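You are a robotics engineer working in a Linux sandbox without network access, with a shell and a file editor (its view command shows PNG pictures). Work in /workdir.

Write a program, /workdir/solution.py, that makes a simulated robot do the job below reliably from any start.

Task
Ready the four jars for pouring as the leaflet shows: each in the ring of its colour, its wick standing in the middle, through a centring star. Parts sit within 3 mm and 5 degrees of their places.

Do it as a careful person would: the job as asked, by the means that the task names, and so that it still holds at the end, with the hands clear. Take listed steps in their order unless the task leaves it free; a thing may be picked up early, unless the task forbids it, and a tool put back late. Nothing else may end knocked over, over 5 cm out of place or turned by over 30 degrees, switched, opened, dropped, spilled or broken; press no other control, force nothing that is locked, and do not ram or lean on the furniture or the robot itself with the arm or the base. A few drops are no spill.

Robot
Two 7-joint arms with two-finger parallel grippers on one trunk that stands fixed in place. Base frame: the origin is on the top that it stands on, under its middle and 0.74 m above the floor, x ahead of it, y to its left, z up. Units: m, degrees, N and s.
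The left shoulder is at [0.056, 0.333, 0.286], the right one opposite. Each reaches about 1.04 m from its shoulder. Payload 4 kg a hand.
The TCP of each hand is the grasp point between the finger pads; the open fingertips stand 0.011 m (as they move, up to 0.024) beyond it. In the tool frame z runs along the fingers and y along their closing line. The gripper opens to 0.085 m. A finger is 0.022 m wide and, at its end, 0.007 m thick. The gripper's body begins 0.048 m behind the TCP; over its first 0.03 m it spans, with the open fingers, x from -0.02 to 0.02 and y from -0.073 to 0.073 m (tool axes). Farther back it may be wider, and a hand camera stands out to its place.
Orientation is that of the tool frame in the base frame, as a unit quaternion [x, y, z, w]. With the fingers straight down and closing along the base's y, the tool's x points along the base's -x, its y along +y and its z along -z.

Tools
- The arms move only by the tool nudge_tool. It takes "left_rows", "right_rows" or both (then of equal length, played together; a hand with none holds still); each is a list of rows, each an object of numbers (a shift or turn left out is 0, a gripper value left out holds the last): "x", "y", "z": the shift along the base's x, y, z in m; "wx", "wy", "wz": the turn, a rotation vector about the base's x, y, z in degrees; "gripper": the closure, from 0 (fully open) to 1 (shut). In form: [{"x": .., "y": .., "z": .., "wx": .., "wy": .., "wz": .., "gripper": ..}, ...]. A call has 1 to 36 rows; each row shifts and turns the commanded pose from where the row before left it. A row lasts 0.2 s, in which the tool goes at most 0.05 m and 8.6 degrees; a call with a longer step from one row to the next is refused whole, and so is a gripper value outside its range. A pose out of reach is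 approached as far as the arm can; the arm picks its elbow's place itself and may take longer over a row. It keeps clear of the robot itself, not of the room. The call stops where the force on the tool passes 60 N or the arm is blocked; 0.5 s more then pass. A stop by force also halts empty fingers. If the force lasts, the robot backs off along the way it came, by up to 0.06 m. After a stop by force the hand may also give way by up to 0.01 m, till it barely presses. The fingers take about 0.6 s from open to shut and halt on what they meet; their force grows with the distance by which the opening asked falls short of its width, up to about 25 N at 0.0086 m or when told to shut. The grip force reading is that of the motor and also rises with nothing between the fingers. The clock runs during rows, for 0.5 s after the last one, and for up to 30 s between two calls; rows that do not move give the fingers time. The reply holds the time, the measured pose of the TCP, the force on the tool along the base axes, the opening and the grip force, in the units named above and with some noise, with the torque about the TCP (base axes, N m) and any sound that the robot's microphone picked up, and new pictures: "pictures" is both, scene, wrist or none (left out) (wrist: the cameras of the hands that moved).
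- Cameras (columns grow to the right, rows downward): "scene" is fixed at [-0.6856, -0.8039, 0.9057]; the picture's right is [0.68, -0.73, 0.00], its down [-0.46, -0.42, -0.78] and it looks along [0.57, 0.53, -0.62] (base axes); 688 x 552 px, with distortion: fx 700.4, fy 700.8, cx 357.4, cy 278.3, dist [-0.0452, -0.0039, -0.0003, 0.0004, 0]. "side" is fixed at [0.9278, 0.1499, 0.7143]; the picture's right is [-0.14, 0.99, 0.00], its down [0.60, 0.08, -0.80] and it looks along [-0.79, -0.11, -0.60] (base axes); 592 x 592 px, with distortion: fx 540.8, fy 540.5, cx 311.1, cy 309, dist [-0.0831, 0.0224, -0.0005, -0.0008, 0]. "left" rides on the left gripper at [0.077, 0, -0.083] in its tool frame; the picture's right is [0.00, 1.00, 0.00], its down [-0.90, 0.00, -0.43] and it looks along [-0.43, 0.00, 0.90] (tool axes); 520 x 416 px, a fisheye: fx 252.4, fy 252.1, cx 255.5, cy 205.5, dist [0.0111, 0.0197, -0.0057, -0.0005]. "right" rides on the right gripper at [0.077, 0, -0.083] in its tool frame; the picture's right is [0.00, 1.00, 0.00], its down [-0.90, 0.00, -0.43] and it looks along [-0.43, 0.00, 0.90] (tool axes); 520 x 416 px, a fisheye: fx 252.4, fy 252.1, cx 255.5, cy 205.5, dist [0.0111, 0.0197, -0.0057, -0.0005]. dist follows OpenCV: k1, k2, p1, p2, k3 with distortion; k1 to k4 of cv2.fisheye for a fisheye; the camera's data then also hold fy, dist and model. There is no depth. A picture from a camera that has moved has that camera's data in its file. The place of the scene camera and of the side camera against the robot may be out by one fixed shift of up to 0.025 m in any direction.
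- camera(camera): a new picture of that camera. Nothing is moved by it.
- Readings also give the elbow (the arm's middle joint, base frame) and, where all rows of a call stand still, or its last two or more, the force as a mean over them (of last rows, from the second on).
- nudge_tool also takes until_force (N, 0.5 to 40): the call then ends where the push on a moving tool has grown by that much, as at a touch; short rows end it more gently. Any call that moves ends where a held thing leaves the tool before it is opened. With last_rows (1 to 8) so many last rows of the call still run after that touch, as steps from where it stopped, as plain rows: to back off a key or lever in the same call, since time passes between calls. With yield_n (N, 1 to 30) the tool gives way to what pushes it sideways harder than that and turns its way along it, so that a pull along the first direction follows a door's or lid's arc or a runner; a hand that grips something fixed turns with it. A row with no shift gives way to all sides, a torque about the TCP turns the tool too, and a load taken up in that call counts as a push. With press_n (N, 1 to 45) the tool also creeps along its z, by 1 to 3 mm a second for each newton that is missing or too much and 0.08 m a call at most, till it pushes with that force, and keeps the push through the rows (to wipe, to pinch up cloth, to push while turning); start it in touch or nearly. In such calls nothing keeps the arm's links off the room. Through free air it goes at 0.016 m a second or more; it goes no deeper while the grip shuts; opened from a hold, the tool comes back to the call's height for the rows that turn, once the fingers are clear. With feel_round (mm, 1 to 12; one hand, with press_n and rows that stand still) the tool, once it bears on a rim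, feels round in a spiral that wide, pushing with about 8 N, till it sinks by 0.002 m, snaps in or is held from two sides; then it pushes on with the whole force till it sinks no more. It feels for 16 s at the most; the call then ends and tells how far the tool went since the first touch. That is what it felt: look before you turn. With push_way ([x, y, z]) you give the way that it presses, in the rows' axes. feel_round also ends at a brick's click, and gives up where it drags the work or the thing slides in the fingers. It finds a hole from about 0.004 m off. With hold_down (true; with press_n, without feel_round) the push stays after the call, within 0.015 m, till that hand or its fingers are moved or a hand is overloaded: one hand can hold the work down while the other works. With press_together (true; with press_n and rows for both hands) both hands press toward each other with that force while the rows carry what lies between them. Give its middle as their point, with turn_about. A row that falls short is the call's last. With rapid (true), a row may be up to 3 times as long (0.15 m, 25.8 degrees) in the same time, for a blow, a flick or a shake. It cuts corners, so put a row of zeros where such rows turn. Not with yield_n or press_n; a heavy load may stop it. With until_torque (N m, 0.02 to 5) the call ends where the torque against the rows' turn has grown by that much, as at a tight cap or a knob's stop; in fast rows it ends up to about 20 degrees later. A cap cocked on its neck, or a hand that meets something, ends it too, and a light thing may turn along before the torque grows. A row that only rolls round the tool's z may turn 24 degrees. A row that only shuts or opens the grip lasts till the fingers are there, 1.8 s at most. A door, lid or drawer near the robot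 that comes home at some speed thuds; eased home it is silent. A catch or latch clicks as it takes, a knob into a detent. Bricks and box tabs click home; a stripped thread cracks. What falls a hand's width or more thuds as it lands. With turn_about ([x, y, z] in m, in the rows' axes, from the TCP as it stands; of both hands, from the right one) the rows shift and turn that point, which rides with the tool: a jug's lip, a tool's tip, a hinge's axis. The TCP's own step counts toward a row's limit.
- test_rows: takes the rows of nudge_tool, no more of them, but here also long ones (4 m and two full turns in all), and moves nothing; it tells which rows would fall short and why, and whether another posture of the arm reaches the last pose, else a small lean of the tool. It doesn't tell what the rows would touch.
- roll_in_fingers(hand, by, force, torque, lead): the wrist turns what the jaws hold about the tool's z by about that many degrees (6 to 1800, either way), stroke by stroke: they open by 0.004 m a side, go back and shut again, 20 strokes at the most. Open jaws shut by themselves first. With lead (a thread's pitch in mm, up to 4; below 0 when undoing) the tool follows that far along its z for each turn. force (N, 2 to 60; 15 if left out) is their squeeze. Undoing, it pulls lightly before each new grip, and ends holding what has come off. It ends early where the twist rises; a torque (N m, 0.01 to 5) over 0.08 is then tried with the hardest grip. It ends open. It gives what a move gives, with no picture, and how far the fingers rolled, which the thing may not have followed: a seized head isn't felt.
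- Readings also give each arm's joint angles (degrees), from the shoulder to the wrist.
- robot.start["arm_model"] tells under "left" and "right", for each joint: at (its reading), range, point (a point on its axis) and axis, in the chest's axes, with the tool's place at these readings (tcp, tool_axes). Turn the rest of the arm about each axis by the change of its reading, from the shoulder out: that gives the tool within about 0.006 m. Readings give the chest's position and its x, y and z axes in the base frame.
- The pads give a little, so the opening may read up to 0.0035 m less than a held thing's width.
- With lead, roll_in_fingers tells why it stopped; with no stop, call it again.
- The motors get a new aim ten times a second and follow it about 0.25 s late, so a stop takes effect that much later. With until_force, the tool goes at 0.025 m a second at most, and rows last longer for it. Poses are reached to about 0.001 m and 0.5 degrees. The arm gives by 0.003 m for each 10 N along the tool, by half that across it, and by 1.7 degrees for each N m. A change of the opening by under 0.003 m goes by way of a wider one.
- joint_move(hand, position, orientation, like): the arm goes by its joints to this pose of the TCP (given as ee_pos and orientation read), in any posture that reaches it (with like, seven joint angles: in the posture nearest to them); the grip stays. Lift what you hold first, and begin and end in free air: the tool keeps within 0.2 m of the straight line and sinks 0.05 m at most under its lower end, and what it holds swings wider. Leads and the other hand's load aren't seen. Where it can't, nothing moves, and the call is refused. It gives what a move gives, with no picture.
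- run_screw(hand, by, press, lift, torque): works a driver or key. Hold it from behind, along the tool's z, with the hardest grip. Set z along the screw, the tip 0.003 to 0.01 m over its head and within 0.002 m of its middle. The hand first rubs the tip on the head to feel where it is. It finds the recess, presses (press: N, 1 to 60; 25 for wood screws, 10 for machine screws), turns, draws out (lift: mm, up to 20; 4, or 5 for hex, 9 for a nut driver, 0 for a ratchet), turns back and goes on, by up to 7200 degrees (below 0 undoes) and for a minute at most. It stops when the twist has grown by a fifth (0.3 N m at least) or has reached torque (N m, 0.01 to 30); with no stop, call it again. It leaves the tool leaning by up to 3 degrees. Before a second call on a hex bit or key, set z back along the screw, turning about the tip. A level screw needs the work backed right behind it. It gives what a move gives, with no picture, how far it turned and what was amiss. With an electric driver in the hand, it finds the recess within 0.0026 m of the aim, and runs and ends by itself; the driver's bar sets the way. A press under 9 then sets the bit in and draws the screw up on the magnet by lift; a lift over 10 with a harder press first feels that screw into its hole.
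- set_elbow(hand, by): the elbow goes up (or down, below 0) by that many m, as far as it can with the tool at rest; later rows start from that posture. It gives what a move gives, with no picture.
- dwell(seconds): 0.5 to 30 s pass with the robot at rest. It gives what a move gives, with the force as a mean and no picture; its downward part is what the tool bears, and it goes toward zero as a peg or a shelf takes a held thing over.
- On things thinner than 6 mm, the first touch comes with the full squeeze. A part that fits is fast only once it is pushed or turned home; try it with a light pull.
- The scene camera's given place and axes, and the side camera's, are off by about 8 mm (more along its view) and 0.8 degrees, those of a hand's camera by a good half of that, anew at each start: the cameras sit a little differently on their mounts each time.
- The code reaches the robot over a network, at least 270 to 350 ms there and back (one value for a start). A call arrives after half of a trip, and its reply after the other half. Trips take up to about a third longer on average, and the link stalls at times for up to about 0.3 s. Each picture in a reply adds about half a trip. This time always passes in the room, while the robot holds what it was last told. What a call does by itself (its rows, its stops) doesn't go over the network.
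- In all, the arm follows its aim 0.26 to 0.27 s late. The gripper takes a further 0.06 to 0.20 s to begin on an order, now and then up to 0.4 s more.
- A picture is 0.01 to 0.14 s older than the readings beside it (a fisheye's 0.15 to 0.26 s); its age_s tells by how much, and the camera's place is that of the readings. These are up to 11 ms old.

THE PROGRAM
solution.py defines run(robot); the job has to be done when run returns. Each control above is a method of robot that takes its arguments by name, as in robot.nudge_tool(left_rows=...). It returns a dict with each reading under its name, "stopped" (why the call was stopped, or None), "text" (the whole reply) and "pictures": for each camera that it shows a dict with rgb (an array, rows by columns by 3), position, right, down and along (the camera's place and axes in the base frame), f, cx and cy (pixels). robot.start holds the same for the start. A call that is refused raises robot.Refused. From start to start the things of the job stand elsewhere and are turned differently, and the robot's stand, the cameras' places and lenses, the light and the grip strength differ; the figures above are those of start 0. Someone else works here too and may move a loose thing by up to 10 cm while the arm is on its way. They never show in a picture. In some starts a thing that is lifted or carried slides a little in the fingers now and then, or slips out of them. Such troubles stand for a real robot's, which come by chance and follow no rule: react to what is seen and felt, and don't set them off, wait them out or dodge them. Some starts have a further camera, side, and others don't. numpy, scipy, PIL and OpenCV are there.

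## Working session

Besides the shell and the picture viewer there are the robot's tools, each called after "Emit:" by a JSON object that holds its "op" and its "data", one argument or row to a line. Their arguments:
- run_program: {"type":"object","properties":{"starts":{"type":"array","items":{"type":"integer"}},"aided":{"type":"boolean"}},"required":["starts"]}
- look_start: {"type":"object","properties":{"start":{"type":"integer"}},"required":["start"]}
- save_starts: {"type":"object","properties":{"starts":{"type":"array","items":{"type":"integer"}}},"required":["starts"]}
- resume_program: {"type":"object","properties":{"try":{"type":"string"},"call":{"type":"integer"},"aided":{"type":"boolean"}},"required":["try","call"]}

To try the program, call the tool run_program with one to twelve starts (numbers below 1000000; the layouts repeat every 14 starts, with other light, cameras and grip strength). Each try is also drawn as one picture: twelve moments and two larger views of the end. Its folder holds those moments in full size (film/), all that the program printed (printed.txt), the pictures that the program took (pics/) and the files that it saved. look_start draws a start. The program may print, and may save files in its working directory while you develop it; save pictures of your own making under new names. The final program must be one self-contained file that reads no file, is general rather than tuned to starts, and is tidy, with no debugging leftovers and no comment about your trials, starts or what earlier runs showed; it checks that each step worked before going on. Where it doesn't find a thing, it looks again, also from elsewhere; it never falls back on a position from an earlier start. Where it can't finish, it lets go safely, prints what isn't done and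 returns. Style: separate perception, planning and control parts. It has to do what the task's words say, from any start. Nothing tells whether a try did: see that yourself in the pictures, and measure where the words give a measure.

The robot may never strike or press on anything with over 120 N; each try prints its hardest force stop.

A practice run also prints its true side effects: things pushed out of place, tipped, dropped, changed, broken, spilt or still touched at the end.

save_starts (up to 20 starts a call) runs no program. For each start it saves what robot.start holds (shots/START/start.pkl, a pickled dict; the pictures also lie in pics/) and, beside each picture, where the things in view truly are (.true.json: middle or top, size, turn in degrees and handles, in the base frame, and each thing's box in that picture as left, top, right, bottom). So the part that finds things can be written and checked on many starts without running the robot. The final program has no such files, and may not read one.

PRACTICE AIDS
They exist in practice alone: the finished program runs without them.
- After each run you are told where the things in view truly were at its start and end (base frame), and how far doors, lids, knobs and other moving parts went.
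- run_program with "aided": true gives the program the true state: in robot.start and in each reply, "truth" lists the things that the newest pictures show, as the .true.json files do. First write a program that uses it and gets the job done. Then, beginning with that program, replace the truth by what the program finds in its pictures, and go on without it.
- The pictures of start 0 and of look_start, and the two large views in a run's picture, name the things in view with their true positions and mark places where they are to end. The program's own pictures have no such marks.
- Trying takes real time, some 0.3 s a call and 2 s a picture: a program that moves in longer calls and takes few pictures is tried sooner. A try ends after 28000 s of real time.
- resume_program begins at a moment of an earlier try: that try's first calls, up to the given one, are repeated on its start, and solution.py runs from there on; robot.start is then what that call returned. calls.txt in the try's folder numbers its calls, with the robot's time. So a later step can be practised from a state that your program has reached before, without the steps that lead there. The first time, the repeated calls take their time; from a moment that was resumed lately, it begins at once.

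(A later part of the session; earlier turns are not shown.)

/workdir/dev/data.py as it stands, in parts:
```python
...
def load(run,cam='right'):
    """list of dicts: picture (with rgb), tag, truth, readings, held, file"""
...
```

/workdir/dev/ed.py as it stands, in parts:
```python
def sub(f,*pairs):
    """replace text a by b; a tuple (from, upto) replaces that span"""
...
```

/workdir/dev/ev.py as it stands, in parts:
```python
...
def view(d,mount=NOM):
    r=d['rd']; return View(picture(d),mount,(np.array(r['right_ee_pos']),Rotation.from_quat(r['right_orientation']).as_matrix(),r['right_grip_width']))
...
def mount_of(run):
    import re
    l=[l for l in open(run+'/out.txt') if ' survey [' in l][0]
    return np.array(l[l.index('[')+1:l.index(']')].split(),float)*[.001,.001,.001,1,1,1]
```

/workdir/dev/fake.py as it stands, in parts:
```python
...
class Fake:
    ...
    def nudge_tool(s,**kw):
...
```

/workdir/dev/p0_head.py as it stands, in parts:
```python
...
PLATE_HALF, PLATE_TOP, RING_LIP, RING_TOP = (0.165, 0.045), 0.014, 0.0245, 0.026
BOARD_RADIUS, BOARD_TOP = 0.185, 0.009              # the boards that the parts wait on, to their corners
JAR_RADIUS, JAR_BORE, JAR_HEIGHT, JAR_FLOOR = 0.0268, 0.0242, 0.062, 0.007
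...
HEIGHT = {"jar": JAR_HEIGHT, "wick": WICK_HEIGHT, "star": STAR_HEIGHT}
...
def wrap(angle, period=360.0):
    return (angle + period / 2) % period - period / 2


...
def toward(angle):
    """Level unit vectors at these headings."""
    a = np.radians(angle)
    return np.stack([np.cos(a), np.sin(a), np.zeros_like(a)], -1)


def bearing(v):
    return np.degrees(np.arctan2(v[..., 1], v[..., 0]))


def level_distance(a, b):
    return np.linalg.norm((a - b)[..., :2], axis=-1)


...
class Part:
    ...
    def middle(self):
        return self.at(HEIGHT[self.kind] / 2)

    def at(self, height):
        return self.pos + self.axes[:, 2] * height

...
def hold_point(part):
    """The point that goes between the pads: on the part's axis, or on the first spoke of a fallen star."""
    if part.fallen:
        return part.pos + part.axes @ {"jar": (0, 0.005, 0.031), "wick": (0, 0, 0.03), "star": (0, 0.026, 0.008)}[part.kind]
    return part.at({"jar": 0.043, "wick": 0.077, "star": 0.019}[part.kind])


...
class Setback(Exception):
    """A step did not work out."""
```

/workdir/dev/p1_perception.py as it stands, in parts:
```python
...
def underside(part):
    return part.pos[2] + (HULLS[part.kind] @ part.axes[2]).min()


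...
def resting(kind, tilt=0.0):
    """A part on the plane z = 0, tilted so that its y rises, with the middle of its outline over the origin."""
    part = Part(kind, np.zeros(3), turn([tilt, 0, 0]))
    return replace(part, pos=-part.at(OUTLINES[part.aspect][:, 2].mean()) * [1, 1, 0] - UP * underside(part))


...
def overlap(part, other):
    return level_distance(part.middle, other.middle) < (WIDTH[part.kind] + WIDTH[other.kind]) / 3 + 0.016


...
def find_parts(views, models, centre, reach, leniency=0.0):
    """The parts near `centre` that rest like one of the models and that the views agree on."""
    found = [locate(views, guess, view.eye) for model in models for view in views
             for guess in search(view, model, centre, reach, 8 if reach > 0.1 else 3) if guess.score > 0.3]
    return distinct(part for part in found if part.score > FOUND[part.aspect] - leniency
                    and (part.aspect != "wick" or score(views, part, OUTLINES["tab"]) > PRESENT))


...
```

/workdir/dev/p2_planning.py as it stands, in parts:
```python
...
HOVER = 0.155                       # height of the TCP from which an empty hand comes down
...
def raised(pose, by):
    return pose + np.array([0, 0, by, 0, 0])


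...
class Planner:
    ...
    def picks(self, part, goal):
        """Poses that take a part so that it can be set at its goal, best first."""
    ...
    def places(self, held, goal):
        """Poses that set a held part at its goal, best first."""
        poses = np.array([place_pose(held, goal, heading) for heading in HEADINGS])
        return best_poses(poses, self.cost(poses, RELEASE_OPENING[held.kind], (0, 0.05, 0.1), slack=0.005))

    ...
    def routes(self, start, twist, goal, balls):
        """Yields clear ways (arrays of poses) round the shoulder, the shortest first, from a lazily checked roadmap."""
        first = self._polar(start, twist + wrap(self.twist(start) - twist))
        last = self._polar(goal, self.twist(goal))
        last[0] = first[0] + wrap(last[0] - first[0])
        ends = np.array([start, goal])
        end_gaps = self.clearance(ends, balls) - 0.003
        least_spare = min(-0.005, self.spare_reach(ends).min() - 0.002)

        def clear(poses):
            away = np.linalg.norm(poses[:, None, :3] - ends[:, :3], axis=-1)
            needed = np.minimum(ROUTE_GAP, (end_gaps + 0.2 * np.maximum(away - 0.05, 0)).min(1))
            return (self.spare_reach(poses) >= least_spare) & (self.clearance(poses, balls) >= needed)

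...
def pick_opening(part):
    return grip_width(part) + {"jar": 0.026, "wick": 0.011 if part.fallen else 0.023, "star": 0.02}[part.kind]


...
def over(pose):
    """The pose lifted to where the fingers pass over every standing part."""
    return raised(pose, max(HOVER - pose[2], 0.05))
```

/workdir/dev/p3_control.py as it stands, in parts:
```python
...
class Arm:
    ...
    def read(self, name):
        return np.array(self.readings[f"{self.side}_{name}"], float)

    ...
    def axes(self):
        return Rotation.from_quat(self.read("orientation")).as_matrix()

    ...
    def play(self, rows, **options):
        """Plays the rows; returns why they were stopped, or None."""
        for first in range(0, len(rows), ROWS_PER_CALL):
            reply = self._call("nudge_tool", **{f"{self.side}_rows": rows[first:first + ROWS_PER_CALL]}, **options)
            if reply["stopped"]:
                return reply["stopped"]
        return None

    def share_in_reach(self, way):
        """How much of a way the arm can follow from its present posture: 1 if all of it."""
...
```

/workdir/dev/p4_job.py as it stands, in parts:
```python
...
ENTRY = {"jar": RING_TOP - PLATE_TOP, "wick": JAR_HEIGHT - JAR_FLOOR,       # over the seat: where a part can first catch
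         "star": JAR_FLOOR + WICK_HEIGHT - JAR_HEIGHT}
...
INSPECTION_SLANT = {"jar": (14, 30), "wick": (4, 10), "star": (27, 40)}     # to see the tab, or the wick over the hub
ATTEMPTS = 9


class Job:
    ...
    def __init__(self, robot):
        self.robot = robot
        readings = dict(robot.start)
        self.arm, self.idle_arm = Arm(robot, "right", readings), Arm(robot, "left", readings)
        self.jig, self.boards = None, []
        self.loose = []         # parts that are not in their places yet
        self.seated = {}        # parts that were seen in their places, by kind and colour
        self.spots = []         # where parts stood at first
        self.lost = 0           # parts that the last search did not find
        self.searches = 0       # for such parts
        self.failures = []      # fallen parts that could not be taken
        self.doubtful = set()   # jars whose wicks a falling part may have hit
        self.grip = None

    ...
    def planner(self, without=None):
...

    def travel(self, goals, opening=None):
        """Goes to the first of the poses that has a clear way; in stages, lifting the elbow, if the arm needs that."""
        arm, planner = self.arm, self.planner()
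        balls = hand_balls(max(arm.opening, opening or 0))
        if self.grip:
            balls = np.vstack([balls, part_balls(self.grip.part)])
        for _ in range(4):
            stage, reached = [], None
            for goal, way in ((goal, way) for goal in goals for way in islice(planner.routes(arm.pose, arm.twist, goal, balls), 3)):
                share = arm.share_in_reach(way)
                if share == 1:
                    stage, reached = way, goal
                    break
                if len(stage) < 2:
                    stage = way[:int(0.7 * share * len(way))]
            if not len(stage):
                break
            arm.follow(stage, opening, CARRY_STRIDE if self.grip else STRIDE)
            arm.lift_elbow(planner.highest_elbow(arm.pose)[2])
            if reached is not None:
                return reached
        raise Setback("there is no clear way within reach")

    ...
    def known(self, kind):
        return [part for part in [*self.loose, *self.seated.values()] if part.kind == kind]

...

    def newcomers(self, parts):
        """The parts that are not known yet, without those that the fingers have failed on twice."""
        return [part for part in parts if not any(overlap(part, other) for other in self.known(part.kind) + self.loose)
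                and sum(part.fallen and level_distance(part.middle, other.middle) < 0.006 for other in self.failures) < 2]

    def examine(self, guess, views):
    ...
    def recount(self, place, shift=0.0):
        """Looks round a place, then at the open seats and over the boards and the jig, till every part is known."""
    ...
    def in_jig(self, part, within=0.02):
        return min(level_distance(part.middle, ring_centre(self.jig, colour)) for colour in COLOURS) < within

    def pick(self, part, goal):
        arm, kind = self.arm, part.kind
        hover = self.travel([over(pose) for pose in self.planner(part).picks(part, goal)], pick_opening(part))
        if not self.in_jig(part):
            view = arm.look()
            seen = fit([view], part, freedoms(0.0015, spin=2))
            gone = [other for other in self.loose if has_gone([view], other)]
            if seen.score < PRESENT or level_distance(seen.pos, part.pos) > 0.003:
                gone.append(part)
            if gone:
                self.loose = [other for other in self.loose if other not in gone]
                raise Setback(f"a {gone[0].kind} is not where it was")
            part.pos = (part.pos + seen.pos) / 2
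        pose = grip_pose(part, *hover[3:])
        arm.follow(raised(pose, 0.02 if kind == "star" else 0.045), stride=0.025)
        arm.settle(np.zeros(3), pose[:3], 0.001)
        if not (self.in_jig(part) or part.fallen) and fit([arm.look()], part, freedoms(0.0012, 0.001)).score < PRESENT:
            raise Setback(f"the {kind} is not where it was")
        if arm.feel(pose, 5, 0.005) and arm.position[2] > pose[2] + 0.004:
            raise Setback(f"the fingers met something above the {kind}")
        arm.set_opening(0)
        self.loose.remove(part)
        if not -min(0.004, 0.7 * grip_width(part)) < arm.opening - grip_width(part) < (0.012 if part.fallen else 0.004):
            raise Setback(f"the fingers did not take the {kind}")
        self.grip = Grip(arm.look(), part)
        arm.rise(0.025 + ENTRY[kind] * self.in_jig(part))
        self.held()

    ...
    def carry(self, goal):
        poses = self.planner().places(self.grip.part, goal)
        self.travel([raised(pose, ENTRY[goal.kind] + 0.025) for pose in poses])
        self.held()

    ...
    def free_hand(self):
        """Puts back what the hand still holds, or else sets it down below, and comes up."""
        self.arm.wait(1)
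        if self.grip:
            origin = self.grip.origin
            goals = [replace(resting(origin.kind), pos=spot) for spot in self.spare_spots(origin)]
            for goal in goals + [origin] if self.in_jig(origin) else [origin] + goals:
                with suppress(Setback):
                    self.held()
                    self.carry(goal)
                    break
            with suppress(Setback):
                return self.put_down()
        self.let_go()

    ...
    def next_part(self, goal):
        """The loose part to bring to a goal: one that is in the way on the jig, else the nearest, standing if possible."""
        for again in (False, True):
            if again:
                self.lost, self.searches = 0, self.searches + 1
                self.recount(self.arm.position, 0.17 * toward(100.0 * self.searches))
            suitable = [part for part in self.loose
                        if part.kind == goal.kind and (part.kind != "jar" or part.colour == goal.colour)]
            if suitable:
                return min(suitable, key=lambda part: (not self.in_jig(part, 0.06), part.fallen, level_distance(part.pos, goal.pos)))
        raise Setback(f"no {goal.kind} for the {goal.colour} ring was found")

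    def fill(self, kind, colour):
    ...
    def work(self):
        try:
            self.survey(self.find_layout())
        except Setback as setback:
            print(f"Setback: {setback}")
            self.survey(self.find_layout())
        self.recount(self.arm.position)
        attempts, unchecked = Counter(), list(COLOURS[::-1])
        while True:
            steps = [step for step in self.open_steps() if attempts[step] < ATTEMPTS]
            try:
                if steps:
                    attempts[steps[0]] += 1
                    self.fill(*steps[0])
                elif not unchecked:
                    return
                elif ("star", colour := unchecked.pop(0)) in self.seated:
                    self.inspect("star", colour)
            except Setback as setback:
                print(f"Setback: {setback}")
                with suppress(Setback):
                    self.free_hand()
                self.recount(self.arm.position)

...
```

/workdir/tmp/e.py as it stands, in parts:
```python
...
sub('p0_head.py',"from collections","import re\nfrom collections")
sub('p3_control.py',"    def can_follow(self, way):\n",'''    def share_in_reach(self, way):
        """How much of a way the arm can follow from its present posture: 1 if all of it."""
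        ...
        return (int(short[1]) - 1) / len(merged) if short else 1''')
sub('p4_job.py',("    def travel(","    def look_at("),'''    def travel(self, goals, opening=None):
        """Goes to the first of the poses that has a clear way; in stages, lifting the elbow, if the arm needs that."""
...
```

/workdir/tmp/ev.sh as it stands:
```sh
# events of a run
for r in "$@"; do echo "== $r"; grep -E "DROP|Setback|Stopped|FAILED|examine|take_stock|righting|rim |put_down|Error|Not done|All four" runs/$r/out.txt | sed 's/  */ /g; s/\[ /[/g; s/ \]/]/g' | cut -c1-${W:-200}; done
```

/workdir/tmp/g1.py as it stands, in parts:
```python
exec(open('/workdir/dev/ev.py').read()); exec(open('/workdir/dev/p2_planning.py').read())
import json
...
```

```bash
cd /workdir; W=190 sh tmp/ev.sh 014_start50 | grep -v "^ *rim" | grep -v take_stock | head -48
```

```text
== 014_start50
116 195.7 pick FAILED <jar red [0.6784 -0.2436 0.009] t0 s0.88 err[-1.6 51.4 0.] tt0> <jar red [0.5559 -0.1191 0.014] t0 s0.00>
Setback: the jar is not where it was
131 218.2 examine <jar [0.6795 -0.2945 0.009] t0 s0.83 err[-0.5 0.5 0.] tt0> -> <jar red [0.6799 -0.2947 0.009] t0 s0.76 err[-0.1 0.3 0.] tt0> 
DROP jar [0.645 -0.142 0.159] [([0.685, -0.188, 0.04], 0)]
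Setback: induced
148 249.8 put_down FAILED
161 269.8 examine <jar [0.6854 -0.1872 0.009] t0 s0.78 err[0.4 0.8 0.] tt0> -> <jar red [0.6854 -0.1872 0.009] t0 s0.76 err[0.4 0.8 0.] tt0> 
DROP wick [0.413 0.03 0.167] [([0.334, 0.026, 0.006], 95)]
Setback: induced
230 369.7 put_down FAILED
243 400.1 examine <wick [0.3553 0.0684 0.0098] t95 s0.83 merr[-0.6 0.4 -0.4] tt95 y-27> -> <wick [0.3547 0.0684 0.0098] t95 s0.82 merr[-0.9 0.3 -0.4] tt95 y-27> 
DROP wick [0.483 0.027 0.188] [([0.395, 0.076, 0.013], 104)]
Setback: induced
283 465.5 put_down FAILED
296 499.1 examine <wick [0.4344 0.0523 0.0188] t95 s0.61 merr[-1.1 0.8 1.6] tt104 y-121> -> <wick [0.4342 0.0519 0.0238] t95 s0.66 merr[-0.3 1.9 6.6] tt104 y-123> 
 righting <wick [0.4342 0.0519 0.0238] t95 s0.66 merr[-0.3 1.9 6.6] tt104 y-123> to [0.678 -0.244 0.009] 0 0
302 517.9 pick FAILED <wick [0.4335 0.0522 0.0238] t95 s0.66 merr[-1.1 2.2 6.6] tt104 y-123> <wick [0.6782 -0.2437 0.009] t0 s0.00>
302 517.9 set_aside FAILED <wick [0.4335 0.0522 0.0238] t95 s0.66 merr[-1.1 2.2 6.6] tt104 y-123>
Setback: the fingers did not take the wick
317 542.0 examine <wick [0.1927 0.0329 0.0012] t20 s0.55> -> no 
323 558.2 examine <wick [0.2841 -0.0648 0.0013] t20 s0.50> -> no 
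329 586.2 examine <wick [0.4351 0.0519 0.0238] t95 s0.79 merr[0.1 1.2 6.6] tt104 y-122> -> <wick [0.434 0.0521 0.0238] t95 s0.79 merr[-0.6 2.1 6.6] tt104 y-123> 
 righting <wick [0.434 0.0521 0.0238] t95 s0.79 merr[-0.6 2.1 6.6] tt104 y-123> to [0.678 -0.244 0.009] 0 0
336 606.5 pick FAILED <wick [0.4337 0.0519 0.0238] t95 s0.79 merr[-0.8 1.9 6.6] tt104 y-123> <wick [0.6782 -0.2437 0.009] t0 s0.00>
336 606.5 set_aside FAILED <wick [0.4337 0.0519 0.0238] t95 s0.79 merr[-0.8 1.9 6.6] tt104 y-123>
Setback: the fingers did not take the wick
351 630.5 examine <wick [0.2841 -0.0658 0.0001] t20 s0.55> -> no 
357 643.6 examine <wick [0.1904 0.0325 -0.0019] t19 s0.52> -> no 
363 670.8 examine <wick [0.4379 0.2227 0.0109] t100 s0.60> -> no 
369 686.3 examine <wick [0.2574 -0.0567 0.0098] t95 s0.59> -> no 
375 700.0 examine <wick [0.4347 0.0134 0.0285] t105 s0.56> -> no 
384 723.8 inspect FAILED wick blue
393 750.3 inspect FAILED wick green
405 775.8 examine <wick [0.2829 -0.0672 -0.0021] t16 s0.48> -> no 
411 799.9 examine <wick [0.3568 -0.2325 0.0074] t86 s0.73> -> no 
417 814.3 examine <wick [0.4191 0.034 0.0213] t106 s0.61 merr[54.9 -8.4 -5.2] tt104 y139> -> no 
423 830.7 examine <wick [0.5865 -0.22 0.0098] t95 s0.53> -> no 
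435 867.2 examine <wick [0.1673 0.007 0.0297] t93 s0.57> -> no 
447 907.8 examine <wick [0.623 -0.1357 0.0188] t95 s0.55> -> no 
 righting <wick [0.3547 0.0684 0.0098] t95 s0.82 merr[-0.9 0.3 -0.4] tt95 y-27> to [0.678 -0.205 0.019] 95 0
461 944.2 put_down 
473 970.8 examine <wick [0.6772 -0.2038 0.0188] t95 s0.84 merr[-0.6 0.8 -0.4] tt95 y0> -> <wick [0.6774 -0.2045 0.0188] t95 s0.81 merr[-0.4 0.1 -0.4] tt95 y0> 
 righting <wick [0.6774 -0.2045 0.0188] t95 s0.81 merr[-0.4 0.1 -0.4] tt95 y0> to [0.678 -0.244 0.009] 0 0
488 1008.5 put_down 
500 1027.2 examine <wick [0.6779 -0.2436 0.009] t0 s0.71 err[-0.1 0.4 0.] tt0> -> <wick [0.6781 -0.2437 0.009] t0 s0.70 err[0.1 0.3 0.] tt0> 
506 1051.1 examine <wick [0.5261 -0.181 0.0151] t111 s0.56> -> no 
541 1116.5 examine <wick [0.4187 0.0342 0.0188] t95 s0.53 merr[57.6 -8.8 1.6] tt104 y134> -> no 
```

```bash
cd /workdir && W=175 sh tmp/ev.sh 014_start50 | grep -v "^ *rim" | grep -v take_stock | tail -n +49 | grep -v -e "examine <wick.*-> no" | uniq -c | head -24;  W=175 sh tmp/ev.sh 014_start47 | grep -v "^ *rim" | grep -v take_stock | grep -v -E "s0\.[0-9]+> -> no" | uniq -c | head -36
```

```text
      1 551 1141.2 inspect FAILED wick green
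      1 Setback: no wick for the green ring was found
      1 635 1388.3 inspect FAILED wick green
      1 653 1445.5 examine <wick [0.3611 -0.1932 0.0207] t80 s0.61> -> <wick [0.3701 -0.197 0.0227] t77 s0.65> 
      1  righting <wick [0.3701 -0.197 0.0227] t77 s0.65> to [0.678 -0.244 0.009] 0 0
      1 656 1455.7 pick FAILED <wick [0.3701 -0.197 0.0227] t77 s0.65> <wick [0.6782 -0.2437 0.009] t0 s0.00>
      1 656 1455.7 set_aside FAILED <wick [0.3701 -0.197 0.0227] t77 s0.65>
      1 Setback: a wick is not where it was
      1 679 1511.9 inspect FAILED wick green
      1 697 1567.3 examine <wick [0.3635 -0.219 0.0224] t86 s0.71> -> <wick [0.3674 -0.2035 0.0239] t80 s0.59> 
      1  righting <wick [0.3674 -0.2035 0.0239] t80 s0.59> to [0.678 -0.244 0.009] 0 0
      1 700 1579.3 pick FAILED <wick [0.3674 -0.2035 0.0239] t80 s0.59> <wick [0.6782 -0.2437 0.009] t0 s0.00>
      1 700 1579.3 set_aside FAILED <wick [0.3674 -0.2035 0.0239] t80 s0.59>
      1 Setback: a wick is not where it was
      1 714 1614.8 examine <wick [0.4262 -0.2855 0.0366] t97 s0.63> -> <wick [0.4273 -0.2819 0.0434] t97 s0.60> 
      1 714 1614.8 set_aside FAILED <wick [0.4273 -0.2819 0.0434] t97 s0.60>
      1 Setback: the wick cannot be gripped where it lies
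      1 728 1673.4 examine <wick [0.4244 -0.2856 0.0288] t88 s0.66> -> <wick [0.4272 -0.2901 0.0374] t87 s0.59> 
      1  righting <wick [0.4272 -0.2901 0.0374] t87 s0.59> to [0.678 -0.244 0.009] 0 0
      1 731 1685.7 pick FAILED <wick [0.4272 -0.2901 0.0374] t87 s0.59> <wick [0.6782 -0.2437 0.009] t0 s0.00>
      1 731 1685.7 set_aside FAILED <wick [0.4272 -0.2901 0.0374] t87 s0.59>
      1 Setback: a wick is not where it was
      1 748 1724.0 inspect FAILED wick green
      1 766 1783.2 examine <wick [0.3589 -0.2305 0.0094] t85 s0.73> -> <wick [0.4304 -0.2965 0.0332] t112 s0.61> 
      1 == 014_start47
      1 40 89.0 examine <jar [0.8511 -0.2775 0.009] t0 s0.79 err[0.1 -0.5 0.] tt0> -> <jar orange [0.8511 -0.2778 0.009] t0 s0.73 err[0.1 -0.8 0.] tt0> 
      1 DROP jar [0.642 -0.077 0.119] [([0.65, -0.053, 0.027], 90)]
      1 Setback: induced
      1 58 127.8 put_down FAILED
      1 72 178.0 examine <jar [0.6744 -0.0657 0.0234] t95 s0.62 merr[-2.7 2. -6.5] tt90 y-118> -> <jar blue [0.622 -0.0396 0.0268] t90 s0.57 merr[-0.5 -0.9 -0.2] tt90 y63> 
      1  righting <jar blue [0.622 -0.0396 0.0268] t90 s0.57 merr[-0.5 -0.9 -0.2] tt90 y63> to [0.649 -0.017 0.027] 90 0
      1 86 217.3 put_down 
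      1 98 261.6 examine <jar [0.6506 -0.078 0.0268] t90 s0.61 merr[-0.6 1. -0.2] tt90 y-180> -> <jar blue [0.6503 -0.0164 0.0268] t90 s0.58 merr[-0.3 0.6 -0.2] tt90 y1> 
      1  righting <jar blue [0.6503 -0.0164 0.0268] t90 s0.58 merr[-0.3 0.6 -0.2] tt90 y1> to [0.788 -0.188 0.009] 0 0
      1 108 285.2 set_aside FAILED <jar blue [0.6507 -0.0159 0.0268] t90 s0.58>
      1 Setback: stopped in row 13 (right hand): the held thing left the tool; the commanded pose is now the measured one
      1 109 287.1 put_down FAILED
      6 Setback: no jar for the blue ring was found
      1 DROP wick [0.534 0.039 0.196] [([0.527, 0.125, 0.006], 95)]
      1 Setback: induced
      1 479 1597.9 put_down FAILED
      1 492 1630.5 examine <wick [0.5673 0.1535 0.0098] t95 s0.78 merr[1.8 1. -0.4] tt95 y-54> -> <wick [0.4922 0.0914 0.0098] t95 s0.77 merr[-0.9 -0.6 -0.4] tt95 y134> 
      1 DROP wick [0.565 -0.013 0.193] [([0.581, 0.11, 0.006], 95)]
      1 Setback: induced
      1 507 1676.1 put_down FAILED
      1 520 1715.9 examine <wick [0.5553 0.0696 0.0098] t95 s0.80 merr[-0.8 -0.2 -0.4] tt95 y148> -> <wick [0.555 0.0697 0.0098] t95 s0.72 merr[-0.9 -0.2 -0.4] tt95 y148> 
      1  righting <wick [0.4922 0.0914 0.0098] t95 s0.77 merr[-0.9 -0.6 -0.4] tt95 y134> to [0.69 -0.217 0.019] 95 0
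      1 582 1838.0 put_down 
      1 594 1873.3 examine <wick [0.6878 -0.2164 0.0188] t95 s0.86 merr[0.3 1.3 -0.4] tt95 y1> -> <wick [0.6877 -0.2167 0.0188] t95 s0.85 merr[0.3 1. -0.4] tt95 y1> 
      1  righting <wick [0.555 0.0697 0.0098] t95 s0.72 merr[-0.9 -0.2 -0.4] tt95 y148> to [0.288 0.209 0.019] 95 60
      1 609 1928.8 put_down 
      1 621 1963.7 examine <wick [0.2885 0.2111 0.0188] t95 s0.88 merr[-0.6 0.4 -0.4] tt95 y60> -> <wick [0.2885 0.2107 0.0188] t95 s0.75 merr[-0.5 0.1 -0.4] tt95 y60> 
      1  righting <wick [0.2885 0.2107 0.0188] t95 s0.75 merr[-0.5 0.1 -0.4] tt95 y60> to [0.322 0.19 0.009] 0 0
      1 630 2000.4 set_aside FAILED <wick [0.2888 0.2105 0.0188] t95 s0.75 merr[-0.2 0.9 -25.4] tt94 y60>
      1 Setback: there is no clear way within reach
      1 636 2013.1 put_down 
      1 648 2044.6 examine <wick [0.2873 0.2103 0.0188] t95 s0.77 merr[-1.2 0.5 -0.4] tt95 y61> -> <wick [0.2879 0.2104 0.0188] t95 s0.85 merr[-1. -0.2 -0.4] tt95 y60> 
      1  righting <wick [0.2879 0.2104 0.0188] t95 s0.85 merr[-1. -0.2 -0.4] tt95 y60> to [0.322 0.19 0.009] 0 0
      1 663 2103.0 set_aside FAILED <wick [0.2886 0.2102 0.0188] t95 s0.85 merr[0.6 0.7 -25.4] tt95 y60>
      1 Setback: there is no clear way within reach
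```

```bash
cd /workdir && W=175 sh tmp/ev.sh 014_start44 | grep -v take_stock | grep -v -E "s0\.[0-9]+> -> no" | uniq -c | head -60
```

```text
      1 == 014_start44
      1 DROP jar [-0.105 -0.146 0.161] [([-0.099, -0.043, 0.027], 90)]
      1 Setback: induced
      1 79 140.7 put_down FAILED
      1  rim -25 0.177 0.53
      1  rim 155 -0.018 -0.17
      1 92 178.7 examine <jar [-0.0861 -0.0146 0.0268] t90 s0.67 merr[-0.2 0.3 -0.2] tt90 y-25> -> <jar green [-0.0856 -0.0146 0.0268] t90 s0.64 merr[0.2 0.3 -0.2] tt90 y-25> 
      1  righting <jar green [-0.0856 -0.0146 0.0268] t90 s0.64 merr[0.2 0.3 -0.2] tt90 y-25> to [-0.129 -0.433 0.009] 0 0
      1 98 199.5 pick FAILED <jar green [-0.0858 -0.0145 0.0268] t90 s0.64 merr[0. 0.5 -0.2] tt90 y-25> <jar [-0.1291 -0.4329 0.009] t0 s0.00>
      1 98 199.5 set_aside FAILED <jar green [-0.0858 -0.0145 0.0268] t90 s0.64 merr[0. 0.5 -0.2] tt90 y-25>
      1 Setback: the fingers did not take the jar
      1  rim -26 0.117 0.5
      1  rim 154 -0.05 -0.09
      1 113 239.1 examine <jar [-0.0853 -0.0147 0.0268] t90 s0.62 merr[0.6 0.3 -0.2] tt90 y-25> -> <jar green [-0.0855 -0.0148 0.0268] t90 s0.64 merr[0.1 0.2 -0.2] tt90 y-26> 
      1  righting <jar green [-0.0855 -0.0148 0.0268] t90 s0.64 merr[0.1 0.2 -0.2] tt90 y-26> to [-0.129 -0.433 0.009] 0 0
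      1 119 259.4 pick FAILED <jar green [-0.0856 -0.0148 0.0268] t90 s0.64 merr[0. 0.2 -0.2] tt90 y-26> <jar [-0.1291 -0.4329 0.009] t0 s0.00>
      1 119 259.4 set_aside FAILED <jar green [-0.0856 -0.0148 0.0268] t90 s0.64 merr[0. 0.2 -0.2] tt90 y-26>
      1 Setback: the fingers did not take the jar
      6 Setback: no jar for the green ring was found
      1 DROP wick [-0.007 -0.211 0.221] [([0.017, -0.162, 0.069], 0)]
      1 Setback: induced
      1 436 1473.8 put_down FAILED
      1 467 1562.6 inspect FAILED wick red
      1 477 1592.8 inspect FAILED wick orange
      1 DROP wick [0.018 -0.193 0.207] [([0.045, -0.238, 0.013], 104)]
      1 Setback: induced
      1 489 1626.3 put_down FAILED
      1 502 1662.1 examine <wick [0.0281 -0.195 0.026] t105 s0.72 merr[-0.4 0.2 0.7] tt104 y21> -> <wick [0.028 -0.1942 0.0246] t104 s0.71 merr[-0.6 0.7 0.3] tt104 y20> 
      1 DROP star [0.189 -0.064 0.12] [([0.196, -0.054, 0.02], 32)]
      1 Setback: induced
      1 599 1841.8 put_down FAILED
      1 613 1877.4 examine <star [-0.0008 -0.1575 0.0405] t144 s0.53> -> <star [0.002 -0.143 0.0459] t115 s0.47> 
      1 613 1877.4 set_aside FAILED <star [0.002 -0.143 0.0459] t115 s0.47>
      1 Setback: the star cannot be gripped where it lies
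      1 627 1940.8 examine <star [0.1554 -0.05 0.0279] t120 s0.48 merr[-37.9 15. 1.5] tt32 y161> -> <star [0.1495 -0.0378 0.0249] t118 s0.49 merr[-38.1 24. -1.2] tt32 y131> 
      1  righting <star [0.1495 -0.0378 0.0249] t118 s0.49 merr[-38.1 24. -1.2] tt32 y131> to [0.314 0.013 0.022] 42 60
      1 630 1972.5 pick FAILED <star [0.1495 -0.0378 0.0249] t118 s0.49 merr[-38.1 24. -1.2] tt32 y131> <star [0.3136 0.0133 0.0219] t42 s0.00>
      1 630 1972.5 set_aside FAILED <star [0.1495 -0.0378 0.0249] t118 s0.49 merr[-38.1 24. -1.2] tt32 y131>
      1 Setback: a star is not where it was
      1 644 2006.0 examine <star [0.1492 -0.0246 0.0432] t115 s0.52 merr[-36.9 35.8 17.7] tt32 y123> -> no 
      1 650 2021.5 examine <star [0.137 -0.0525 0.0365] t124 s0.51 merr[-50.5 8.2 9.3] tt32 y121> -> no 
      1 665 2071.3 inspect FAILED star blue
      1 674 2088.9 inspect FAILED star orange
      1 683 2105.8 inspect FAILED star red
      1 719 2236.5 examine <star [0.1208 -0.0553 0.0325] t123 s0.63> -> <star [0.1075 -0.0635 0.0196] t115 s0.42> 
      1 719 2236.5 set_aside FAILED <star [0.1075 -0.0635 0.0196] t115 s0.42>
      1 Setback: the star cannot be gripped where it lies
      1 754 2361.9 inspect FAILED star blue
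      1 763 2379.2 inspect FAILED star orange
      1 772 2396.2 inspect FAILED star red
      1 778 2405.0 examine FAILED <star [-0.1616 0.0054 0.0411] t115 s0.48> 
      1 803 2518.0 examine <star [0.192 -0.0559 0.0217] t170 s0.49 merr[-3.6 -4. -11.1] tt32 y25> -> no 
      1 809 2535.4 examine <star [0.1012 -0.0747 0.0196] t124 s0.47> -> <star [0.1043 -0.0696 0.0261] t121 s0.43> 
      1 809 2535.4 set_aside FAILED <star [0.1043 -0.0696 0.0261] t121 s0.43>
      1 Setback: the star cannot be gripped where it lies
      1 851 2693.5 inspect FAILED star blue
      1 860 2710.7 inspect FAILED star orange
      1 869 2727.4 inspect FAILED star red
      1 906 2857.8 examine <star [0.1385 -0.0659 0.0324] t123 s0.58 merr[-52.6 -21.6 5.3] tt32 y25> -> no 
      1 912 2873.9 examine <star [0.1917 -0.0371 0.0321] t120 s0.56 merr[-0. 6.5 5.6] tt32 y27> -> <star [0.1988 -0.0476 0.0271] t144 s0.46 merr[-4.8 6.6 -3.4] tt32 y-106> 
```

```bash
cd /workdir
sed -n '93,99p' runs/014_start44/calls_full.txt | cut -c1-200; echo; sed -n '74,86p;99,109p' runs/014_start47/calls_full.txt | cut -c1-200; grep -E "^(7[0-9]|8[0-9]|9[0-9]|10[0-9]) .* pick " runs/014_start47/out.txt | cut -c1-200; grep " rim " runs/014_start47/out.txt | head
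```

```text
93 test_rows 178.7 20 {}       {'every row is in reach': ''} pick
94 nudge_tool 194.4 20 {} [-0.1, -0.0461, 0.1552] 0.0805 [-0.7, 0.2, -0.2] [169.8, 36.6, -1.9, 138.8, 71.7, 62.3, -175.7] [-0.186, -0.2827, 0.6223]   pick
95 camera 194.4 0 {'camera': 'right'}        pick
96 nudge_tool 196.3 4 {} [-0.1011, -0.0454, 0.138] 0.0805 [-0.2, 1.0, 0.1] [175.3, 40.0, 6.1, 138.1, 71.5, 56.6, -175.6] [-0.2121, -0.3029, 0.6111]  {'right hand out of reach, approached as far as the
97 nudge_tool 197.6 21 {'until_force': 5} [-0.1027, -0.0453, 0.1337] 0.0805 [0.8, -0.4, -0.6] [175.0, 40.5, 5.9, 137.8, 71.6, 56.2, -175.4] [-0.2105, -0.298, 0.6077]  {'right hand out of reach, approa
98 nudge_tool 199.5 2 {} [-0.1026, -0.0453, 0.1334] 0.0 [0.2, -1.1, -0.3] [174.9, 40.5, 5.9, 137.8, 71.6, 56.2, -175.5] [-0.2134, -0.3005, 0.6042]   pick
99 dwell 201.3 0 {'seconds': 1} [-0.1026, -0.0453, 0.1334] 0.0 [0.5, -0.3, -0.3] [174.9, 40.6, 5.9, 137.8, 71.6, 56.2, -175.5] [-0.2142, -0.2991, 0.605]   free_hand

74 nudge_tool 196.3 16 {} [0.6503, -0.054, 0.1565] 0.0802 [-0.2, -0.3, -0.6] [32.2, 55.0, 20.8, 47.8, -17.5, 79.3, 46.3] [0.3548, -0.1504, 0.5263]   pick
75 camera 196.3 0 {'camera': 'right'}        pick
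76 nudge_tool 198.6 3 {} [0.6484, -0.053, 0.0972] 0.0802 [0.6, -0.5, 0.0] [32.8, 57.8, 19.9, 53.1, -17.6, 71.4, 46.2] [0.3628, -0.1382, 0.5063]   pick
77 nudge_tool 199.7 1 {} [0.6499, -0.053, 0.0982] 0.0802 [0.6, -0.4, -0.5] [32.7, 58.0, 19.9, 52.6, -17.6, 71.7, 46.2] [0.3628, -0.1444, 0.5062]   pick
78 nudge_tool 202.7 10 {'until_force': 5} [0.6503, -0.0535, 0.0509] 0.0802 [0.1, 1.6, 0.4] [32.9, 61.6, 20.6, 54.1, -19.7, 67.6, 47.5] [0.3743, -0.1331, 0.482]   pick
79 nudge_tool 204.9 2 {} [0.6502, -0.0531, 0.0516] 0.0624 [-0.3, 0.3, 1.0] [32.9, 61.5, 20.6, 54.1, -19.7, 67.6, 47.5] [0.3743, -0.1331, 0.482]   pick
80 camera 204.9 0 {'camera': 'right'}        pick
81 nudge_tool 207.0 2 {} [0.6503, -0.0533, 0.0763] 0.0624 [0.5, 0.1, -1.3] [33.0, 59.6, 20.8, 53.6, -18.9, 69.7, 47.0] [0.3678, -0.1362, 0.5004]   pick
82 test_rows 207.0 9 {}       {'every row is in reach': ''} set_aside
83 nudge_tool 210.3 9 {} [0.6494, -0.0472, 0.0877] 0.0624 [-0.7, -0.5, -0.3] [37.6, 60.9, 33.4, 52.0, -30.1, 74.4, -10.7] [0.3552, -0.1107, 0.4876]   set_aside
84 nudge_tool 213.7 11 {'until_force': 3} [0.6514, -0.0476, 0.0513] 0.0624 [-0.8, -0.1, 1.0] [37.3, 63.4, 32.2, 53.5, -30.6, 70.3, -10.0] [0.3628, -0.1035, 0.4714] stopped in row 11 (right hand): the 
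85 nudge_tool 215.4 2 {} [0.6502, -0.0474, 0.0514] 0.0673 [-0.4, 0.1, -0.5] [37.4, 63.3, 32.2, 53.8, -30.6, 70.2, -10.0] [0.3647, -0.1067, 0.4713]   put_down
86 nudge_tool 217.3 5 {} [0.6494, -0.0492, 0.1561] 0.0673 [0.5, -0.2, -0.7] [36.6, 57.0, 32.9, 46.8, -27.2, 82.2, -12.9] [0.3501, -0.1225, 0.5105]   put_down
99 test_rows 261.6 6 {}       {'every row is in reach': ''} pick
100 nudge_tool 271.9 6 {} [0.6504, -0.0503, 0.1563] 0.0801 [0.7, -0.8, 0.4] [18.3, 53.2, 24.9, 71.1, -67.9, 75.3, -62.4] [0.3837, -0.2288, 0.5343]   pick
101 camera 271.9 0 {'camera': 'right'}        pick
102 nudge_tool 274.2 4 {} [0.6514, -0.0498, 0.0803] 0.0801 [0.5, 0.2, -0.6] [17.7, 59.8, 23.3, 72.7, -71.6, 71.0, -55.4] [0.4103, -0.2249, 0.4963]   pick
103 nudge_tool 277.2 10 {'until_force': 5} [0.6508, -0.0501, 0.0347] 0.0801 [-0.2, -0.7, 0.5] [17.5, 63.9, 22.8, 73.2, -74.5, 68.6, -51.6] [0.4236, -0.2232, 0.4692]   pick
104 nudge_tool 279.4 2 {} [0.6509, -0.0499, 0.0346] 0.053 [0.2, 0.7, 0.4] [17.5, 63.9, 22.8, 73.3, -74.6, 68.5, -51.4] [0.4226, -0.2199, 0.4697]   pick
105 camera 279.4 0 {'camera': 'right'}        pick
106 nudge_tool 281.4 2 {} [0.651, -0.0495, 0.0593] 0.0488 [-0.8, 0.1, 1.4] [17.8, 61.5, 23.2, 73.4, -73.2, 69.5, -53.5] [0.414, -0.2236, 0.4844]   pick
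107 test_rows 281.4 14 {}       {'every row is in reach': ''} set_aside
108 nudge_tool 285.2 14 {} [0.7117, -0.1797, 0.0935] 0.0002 [-0.2, -0.1, -1.8] [45.8, 63.1, 51.0, 64.4, -22.2, 56.6, -60.4] [0.3283, -0.0666, 0.4728] stopped in row 13 (right hand): the held thing lef
109 dwell 287.1 0 {'seconds': 1} [0.7125, -0.1804, 0.0951] 0.0002 [-0.3, 0.2, -0.3] [45.5, 62.9, 50.9, 64.3, -22.3, 56.8, -60.4] [0.3284, -0.0653, 0.4715]  {'heard': 'crash'} free_hand
81 207.0 pick jar [ 0.622 -0.039  0.027] [-0.438 -0.204  2.508] [62. -0.] 
106 281.4 pick jar [ 0.651 -0.016  0.027] [-2.751  0.025  2.753] [-90. -44.] 
    rim -117 0.037 0.45
    rim 63 0.158 0.43
    rim 1 0.11 0.42
    rim -179 0.06 0.42
```

```bash
cd /workdir && sed -n '622,632p' runs/014_start47/calls_full.txt | cut -c1-200; grep -E "^63[0-9] .* pick " runs/014_start47/out.txt | cut -c1-200; cat tmp/cases.py | head -40; cat dev/ev.py | head -50
```

```text
622 test_rows 1963.7 19 {}       {'every row is in reach': ''} pick
623 nudge_tool 1990.3 19 {} [0.327, 0.1886, 0.1564] 0.0132 [0.1, -0.9, -0.2] [45.5, 49.2, -2.4, 67.9, -31.0, 73.3, -65.4] [0.2887, -0.1062, 0.5602]   pick
624 camera 1990.3 0 {'camera': 'right'}        pick
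625 nudge_tool 1992.6 3 {} [0.3267, 0.1908, 0.0826] 0.0132 [0.9, 0.5, 0.4] [45.6, 54.9, -2.9, 70.6, -31.5, 65.8, -61.3] [0.3064, -0.0887, 0.5267]   pick
626 nudge_tool 1993.7 1 {} [0.3254, 0.1888, 0.0824] 0.0132 [-0.1, 0.0, -0.3] [45.6, 54.6, -2.9, 71.3, -31.5, 65.4, -61.2] [0.3044, -0.0904, 0.5308]   pick
627 nudge_tool 1996.5 10 {'until_force': 5} [0.3267, 0.1875, 0.0368] 0.0132 [0.2, -1.4, -0.3] [44.9, 59.0, -3.6, 71.6, -32.2, 61.9, -58.4] [0.321, -0.0803, 0.5022]   pick
628 nudge_tool 1998.3 2 {} [0.3267, 0.188, 0.0365] 0.0033 [0.1, 0.3, -0.4] [45.0, 59.2, -3.6, 71.2, -32.0, 62.2, -58.3] [0.3179, -0.0789, 0.5018]   pick
629 camera 1998.3 0 {'camera': 'right'}        pick
630 nudge_tool 2000.4 2 {} [0.327, 0.1881, 0.0619] 0.0033 [-0.2, 0.1, -0.3] [45.0, 56.5, -3.5, 71.7, -31.7, 63.5, -59.2] [0.3123, -0.0876, 0.5184]   pick
631 dwell 2002.3 0 {'seconds': 1} [0.3271, 0.1882, 0.0618] 0.0033 [-0.2, -0.1, -0.4] [45.0, 56.6, -3.5, 71.6, -31.7, 63.5, -59.2] [0.3123, -0.0876, 0.5184]   free_hand
632 test_rows 2002.3 2 {}       {'every row is in reach': ''} free_hand
630 2000.4 pick wick [0.289 0.211 0.019] [-2.762 -1.003  5.047] [-30. -32.] 
exec(open('/workdir/dev/ev.py').read())
import re,ast
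def cases():
    out=[]
    for run in ['runs/011_start30','runs/011_start33','runs/011_start35','runs/011_start36']:
        run='/workdir/'+run
        D=load(run); m=mount_of(run)
        groups=[];prev=''
        for d in D:
            if d['tag']=='near' and (prev!='near' or len(groups[-1])==2): groups.append([])
            if d['tag'] in('near','oblique'): groups[-1].append(d)
            prev=d['tag']
        L=[l for l in open(run+'/out.txt') if l.startswith('DROP')]
        assert len(L)==len(groups),(len(L),len(groups))
        for l,g in zip(L,groups):
            kind=l.split()[1]; at=np.array(l[l.index('[')+1:l.index(']')].split(),float)
            T=ast.literal_eval(l[l.index(']')+2:]); c,t=max(T,key=lambda x:x[1]-np.linalg.norm(x[0]-at))
            out.append(dict(run=run[-2:],kind=kind,at=at,c=np.array(c),tilt=t,g=g,m=m))
    run='/workdir/runs/010_start23'; D=load(run)
    out.append(dict(run='23',kind='jar',at=np.array([.64,-.1,.1]),c=np.array([.654,-.073,.027]),tilt=90,g=[d for d in D if d['n'] in(87,90)],m=mount_of(run)))
    return out
C=cases()
import os; os.environ['OPENBLAS_NUM_THREADS']='1'
import sys,glob,pickle,time,os; sys.path.insert(0,'/workdir/dev')
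from data import *
exec(open('/workdir/dev/p0_head.py').read()+open('/workdir/dev/p1_perception.py').read())
np.set_printoptions(suppress=True,linewidth=200,precision=2)
KIND={'class jar':'jar','tabbed wick':'wick','centring star':'star','pouring jig':'jig'}
def tparts(truth):
    out=[]
    for t in truth:
        k=KIND.get(t['name'])
        if not k: continue
        p=np.array([*t['centre'][:2],t['foot_top_z'][0]])
        if k=='star': p-=toward(t['yaw']+90.)*.0066
        q=Part(k,p,yawed(t['yaw'])); q.ttilt=t['tilt']; out.append(q)
    return out
_a=np.arctan2(.43,.9); NOM=np.array([*CAMERA_IN_TOOL,*turn_between(np.eye(3),np.array([[0,1,0],[-np.cos(_a),0,-np.sin(_a)],[-np.sin(_a),0,np.cos(_a)]]).T)])
from multiprocessing import Pool
cv2.setNumThreads(1)
def each(f,runs=None):
    with Pool(2) as p: return p.map(f,runs or RUNS,1)
def view(d,mount=NOM):
    r=d['rd']; return View(picture(d),mount,(np.array(r['right_ee_pos']),Rotation.from_quat(r['right_orientation']).as_matrix(),r['right_grip_width']))
RUNS=sorted(glob.glob('/workdir/runs/00[67]_*'))
MOUNT=pickle.load(open('/workdir/tmp/selfmounts.pkl','rb')) if os.path.exists('/workdir/tmp/selfmounts.pkl') else {}
def draw(v,parts,centre=None,half=60,s=4,col=(0,255,0)):
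    im=cv2.resize(v.rgb[:,:,::-1],None,fx=s,fy=s,interpolation=cv2.INTER_CUBIC)
    for p in parts:
        px=traced(v,OUTLINES[p.kind],p.pos[None],p.axes[None])[0][0]
        for u in px: cv2.circle(im,tuple(((u+.5)*s-.5).round().astype(int).tolist()),1,col,-1)
    if centre is None: return im
    u,w=((v.project(centre[None])[0])*s).astype(int); H=half*s
    im=cv2.copyMakeBorder(im,H,H,H,H,0); u=np.clip(u,0,im.shape[1]-2*H); w=np.clip(w,0,im.shape[0]-2*H)
    return im[w:w+2*H,u:u+2*H]
def sheet(ims,cols,f='/workdir/tmp/c1.png'):
    ims=list(ims)
    while len(ims)%cols: ims.append(ims[0]*0)
    cv2.imwrite(f,np.vstack([np.hstack(ims[i:i+cols]) for i in range(0,len(ims),cols)]))
def mount_of(run):
    import re
    l=[l for l in open(run+'/out.txt') if ' survey [' in l][0]
    return np.array(l[l.index('[')+1:l.index(']')].split(),float)*[.001,.001,.001,1,1,1]
```

```bash
cd /workdir && grep -c "nudge_tool.*out of reach" runs/01[034]_*/calls_full.txt; grep -h "nudge_tool.*out of reach" runs/01[034]_*/calls_full.txt | sed 's/.*approached as far as//' | cut -c1-170 | head -20; cat dev/data.py | head -30
```

```text
runs/010_start0/calls_full.txt:0
runs/010_start18/calls_full.txt:0
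runs/010_start23/calls_full.txt:0
runs/010_start27/calls_full.txt:0
runs/010_start6/calls_full.txt:0
runs/010_start7/calls_full.txt:0
runs/013_start18/calls_full.txt:0
runs/013_start49/calls_full.txt:1
runs/014_start44/calls_full.txt:4
runs/014_start47/calls_full.txt:0
runs/014_start50/calls_full.txt:0
runs/014_start55/calls_full.txt:0
 the arm can': 'row 9 (row 9: joint 7 at its end (1 is at the shoulder); short by 0.014 m and 0.0 degrees)'} 
 the arm can': 'row 2 (row 2: joint 1, 7 at its end (1 is at the shoulder); short by 0.021 m and 1.0 degrees)'} pick
 the arm can': 'row 2 (row 2: joint 1, 7 at its end (1 is at the shoulder); short by 0.005 m and 0.0 degrees)'} pick
 the arm can': 'row 2 (row 2: joint 1, 7 at its end (1 is at the shoulder); short by 0.021 m and 0.0 degrees)'} pick
 the arm can': 'row 3 (row 3: joint 1, 7 at its end (1 is at the shoulder); short by 0.007 m and 1.0 degrees)'} pick
import pickle,glob,os,cv2,numpy as np,json
def load(run,cam='right'):
    """list of dicts: picture (with rgb), tag, truth, readings, held, file"""
    log=pickle.load(open(f'{run}/log.pkl','rb'))
    files=sorted([f for f in glob.glob(f'{run}/pics/*_{cam}.png') if not os.path.basename(f).startswith('000_')],key=lambda f:int(os.path.basename(f).split('_')[0]))
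    out=[];rd={}
    for n,(name,kw,r,tag) in enumerate(log):
        rd={**rd,**r}
        if cam in r['pictures']:
            f=files[len(out)]
            out.append(dict(meta=r['pictures'][cam],file=f,tag=tag.get('tag',''),held=tag.get('held'),truth=r.get('truth'),rd=rd,n=n+1,tags=tag))
    return out
def picture(d): return {**d['meta'],'rgb':cv2.imread(d['file'])[:,:,::-1].copy()}
```

```bash
cd /workdir && rm -rf dev_bak2 && cp -r dev dev_bak2 && cd dev && cat ed.py && python3 - <<'E'
from ed import sub
sub('p2_planning.py',
"""        last[0] = first[0] + wrap(last[0] - first[0])
""",
"""        ahead = np.clip(bearing(self.jig.pos - self.shoulder), -90, 90) if self.jig else 0.0
        first[0], last[0] = ahead + wrap(np.array([first[0], last[0]]) - ahead)     # the shoulder cannot turn endlessly
""")
sub('p3_control.py',
"""            if reply["stopped"]:
                return reply["stopped"]
""",
"""            if reply["stopped"] or "out of reach" in reply["text"]:
                return reply["stopped"] or "the pose is out of reach"
""")
sub('p4_job.py',
'''    def travel(self, goals, opening=None):
        """Goes to the first of the poses that has a clear way; in stages, lifting the elbow, if the arm needs that."""''',
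'''    def travel(self, goals, opening=None, depth=0.0):
        """Goes to the first pose that has a clear way and lets the hand sink by `depth`; in stages if need be."""''',
"arm.share_in_reach(way)", "arm.share_in_reach(np.vstack([way, raised(goal, -depth)]))",
"""        hover = self.travel([over(pose) for pose in self.planner(part).picks(part, goal)], pick_opening(part))
""",
"""        hovers = [over(pose) for pose in self.planner(part).picks(part, goal)]
        hover = self.travel(hovers, pick_opening(part), HOVER - hold_point(part)[2])
""",
"""        poses = self.planner().places(self.grip.part, goal)
        self.travel([raised(pose, ENTRY[goal.kind] + 0.025) for pose in poses])
""",
"""        height = ENTRY[goal.kind] + 0.025
        self.travel([raised(pose, height) for pose in self.planner().places(self.grip.part, goal)], depth=height)
""",
"""        self.searches = 0       # for such parts
""","""        self.searches = Counter()   # for such parts, by kind
""",
"ATTEMPTS = 9\n","ATTEMPTS, SEARCHES = 9, 3\n",
"""        for again in (False, True):
            if again:
                self.lost, self.searches = 0, self.searches + 1
                self.recount(self.arm.position, 0.17 * toward(100.0 * self.searches))
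""","""        while True:
""",
"""        raise Setback(f"no {goal.kind} for the {goal.colour} ring was found")
""",
"""            if self.searches[goal.kind] == SEARCHES:
                raise Setback(f"no {goal.kind} for the {goal.colour} ring was found")
            self.searches[goal.kind] += 1
            self.lost = 0
            self.recount(self.arm.position, 0.17 * toward(360 * self.searches[goal.kind] / SEARCHES))
""",
"goals + [origin] if self.in_jig(origin) else","goals + [origin] if self.in_jig(origin) or origin.fallen else",
'''    def newcomers(self, parts):
        """The parts that are not known yet, without those that the fingers have failed on twice."""
        return [part for part in parts if not any(overlap(part, other) for other in self.known(part.kind) + self.loose)
                and sum(part.fallen and level_distance(part.middle, other.middle) < 0.006 for other in self.failures) < 2]
''',
'''    def is_borne(self, part):
        """Whether there is something that a part could rest on where it seems to be."""
        ends = (np.array([part.pos, part.at(HEIGHT[part.kind])]) - self.jig.pos) @ self.jig.axes[:, :2]
        at_jig = (np.abs(ends) < np.add(PLATE_HALF, 0.03)).all(1).any()
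        on_board = any(level_distance(part.middle, board.pos) < BOARD_RADIUS + 0.03 for board in self.boards)
        return at_jig or abs(underside(part) - BOARD_TOP / 2 * on_board) < BOARD_TOP / 2 * on_board + 0.004

    def newcomers(self, parts):
        """The parts that can be real and are not known yet, without those that the fingers have failed on twice."""
        def is_new(part):
            beside_jars = part.kind == "star" and part.middle[2] < JAR_HEIGHT
            others = self.loose + self.known(part.kind) + self.known("jar") * bool(beside_jars)
            failed = sum(part.fallen and level_distance(part.middle, other.middle) < 0.006 for other in self.failures)
            return failed < 2 and not any(overlap(part, other) for other in others)

        return [part for part in parts if self.is_borne(part) and is_new(part)]
''')
E
cd .. && cat > tmp/h1.py <<'E'
exec(open('/workdir/dev/ev.py').read())
def show(tag,ps,c):
    print(tag,[(((p.middle-c)*1e3).round(1).tolist(),round(p.tilt),round(p.score,2),round(underside(p)*1e3,1)) for p in ps[:3]])
def case(run,ns,kind,c,tilts,reach,centre=None):
    run='/workdir/runs/'+run; D=load(run); m=mount_of(run)
    ds=[d for d in D if ns[0]<=d['n']<=ns[1]]; vs=[view(d,m) for d in ds]
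    t=time.time(); ps=find_parts(vs,[resting(kind,t) for t in tilts],np.array([*(centre or c)[:2],.009]),reach,.06)
    show(f"{run[-2:]} {[d['n'] for d in ds]} {time.time()-t:.0f}s",ps,np.array(c))
if __name__=='__main__':
  for T in ([95],[95,104]):
    case('014_start50',(284,296),'wick',[.395,.076,.013],T,.015)
    case('014_start44',(490,502),'wick',[.045,-.238,.013],T,.015)
  for T in ([0,132,180],[-25,25]):
    case('014_start44',(600,607),'star',[.196,-.054,.02],T,.1)
    case('014_start44',(797,803),'star',[.196,-.054,.02],T,.015)
E
python3 tmp/h1.py
```

```text
def sub(f,*pairs):
    """replace text a by b; a tuple (from, upto) replaces that span"""
    f='/workdir/dev/'+f; s=open(f).read()
    for a,b in zip(pairs[::2],pairs[1::2]):
        if isinstance(a,tuple):
            i=s.index(a[0]); j=s.index(a[1],i+1); s=s[:i]+b+s[j:]
        else:
            assert a in s,a; s=s.replace(a,b)
    open(f,'w').write(s)
50 [287, 290, 293, 296] 5s [([-0.3, 0.5, 1.6], 95, 0.66, np.float64(9.0))]
44 [493, 496, 499, 502] 4s [([-0.6, 0.6, 0.2], 104, 0.71, np.float64(0.6))]
50 [287, 290, 293, 296] 9s [([0.1, -0.3, -0.2], 104, 0.68, np.float64(0.0))]
44 [493, 496, 499, 502] 9s [([-0.6, 0.6, 0.2], 104, 0.71, np.float64(0.6))]
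44 [604, 607] 4s [([-71.6, 7.0, 17.9], 132, 0.44, np.float64(17.9)), ([-29.8, -27.6, 14.0], 180, 0.38, np.float64(21.0)), ([-2.8, 7.1, -2.0], 15, 0.37, np.float64(-0.0))]
44 [797, 800, 803] 3s [([-0.3, 9.3, 8.2], 127, 0.51, np.float64(13.2))]
44 [604, 607] 2s [([-0.8, 6.8, 2.0], 32, 0.59, np.float64(0.7))]
44 [797, 800, 803] 1s [([-1.0, 6.5, 1.7], 32, 0.58, np.float64(0.2))]
```

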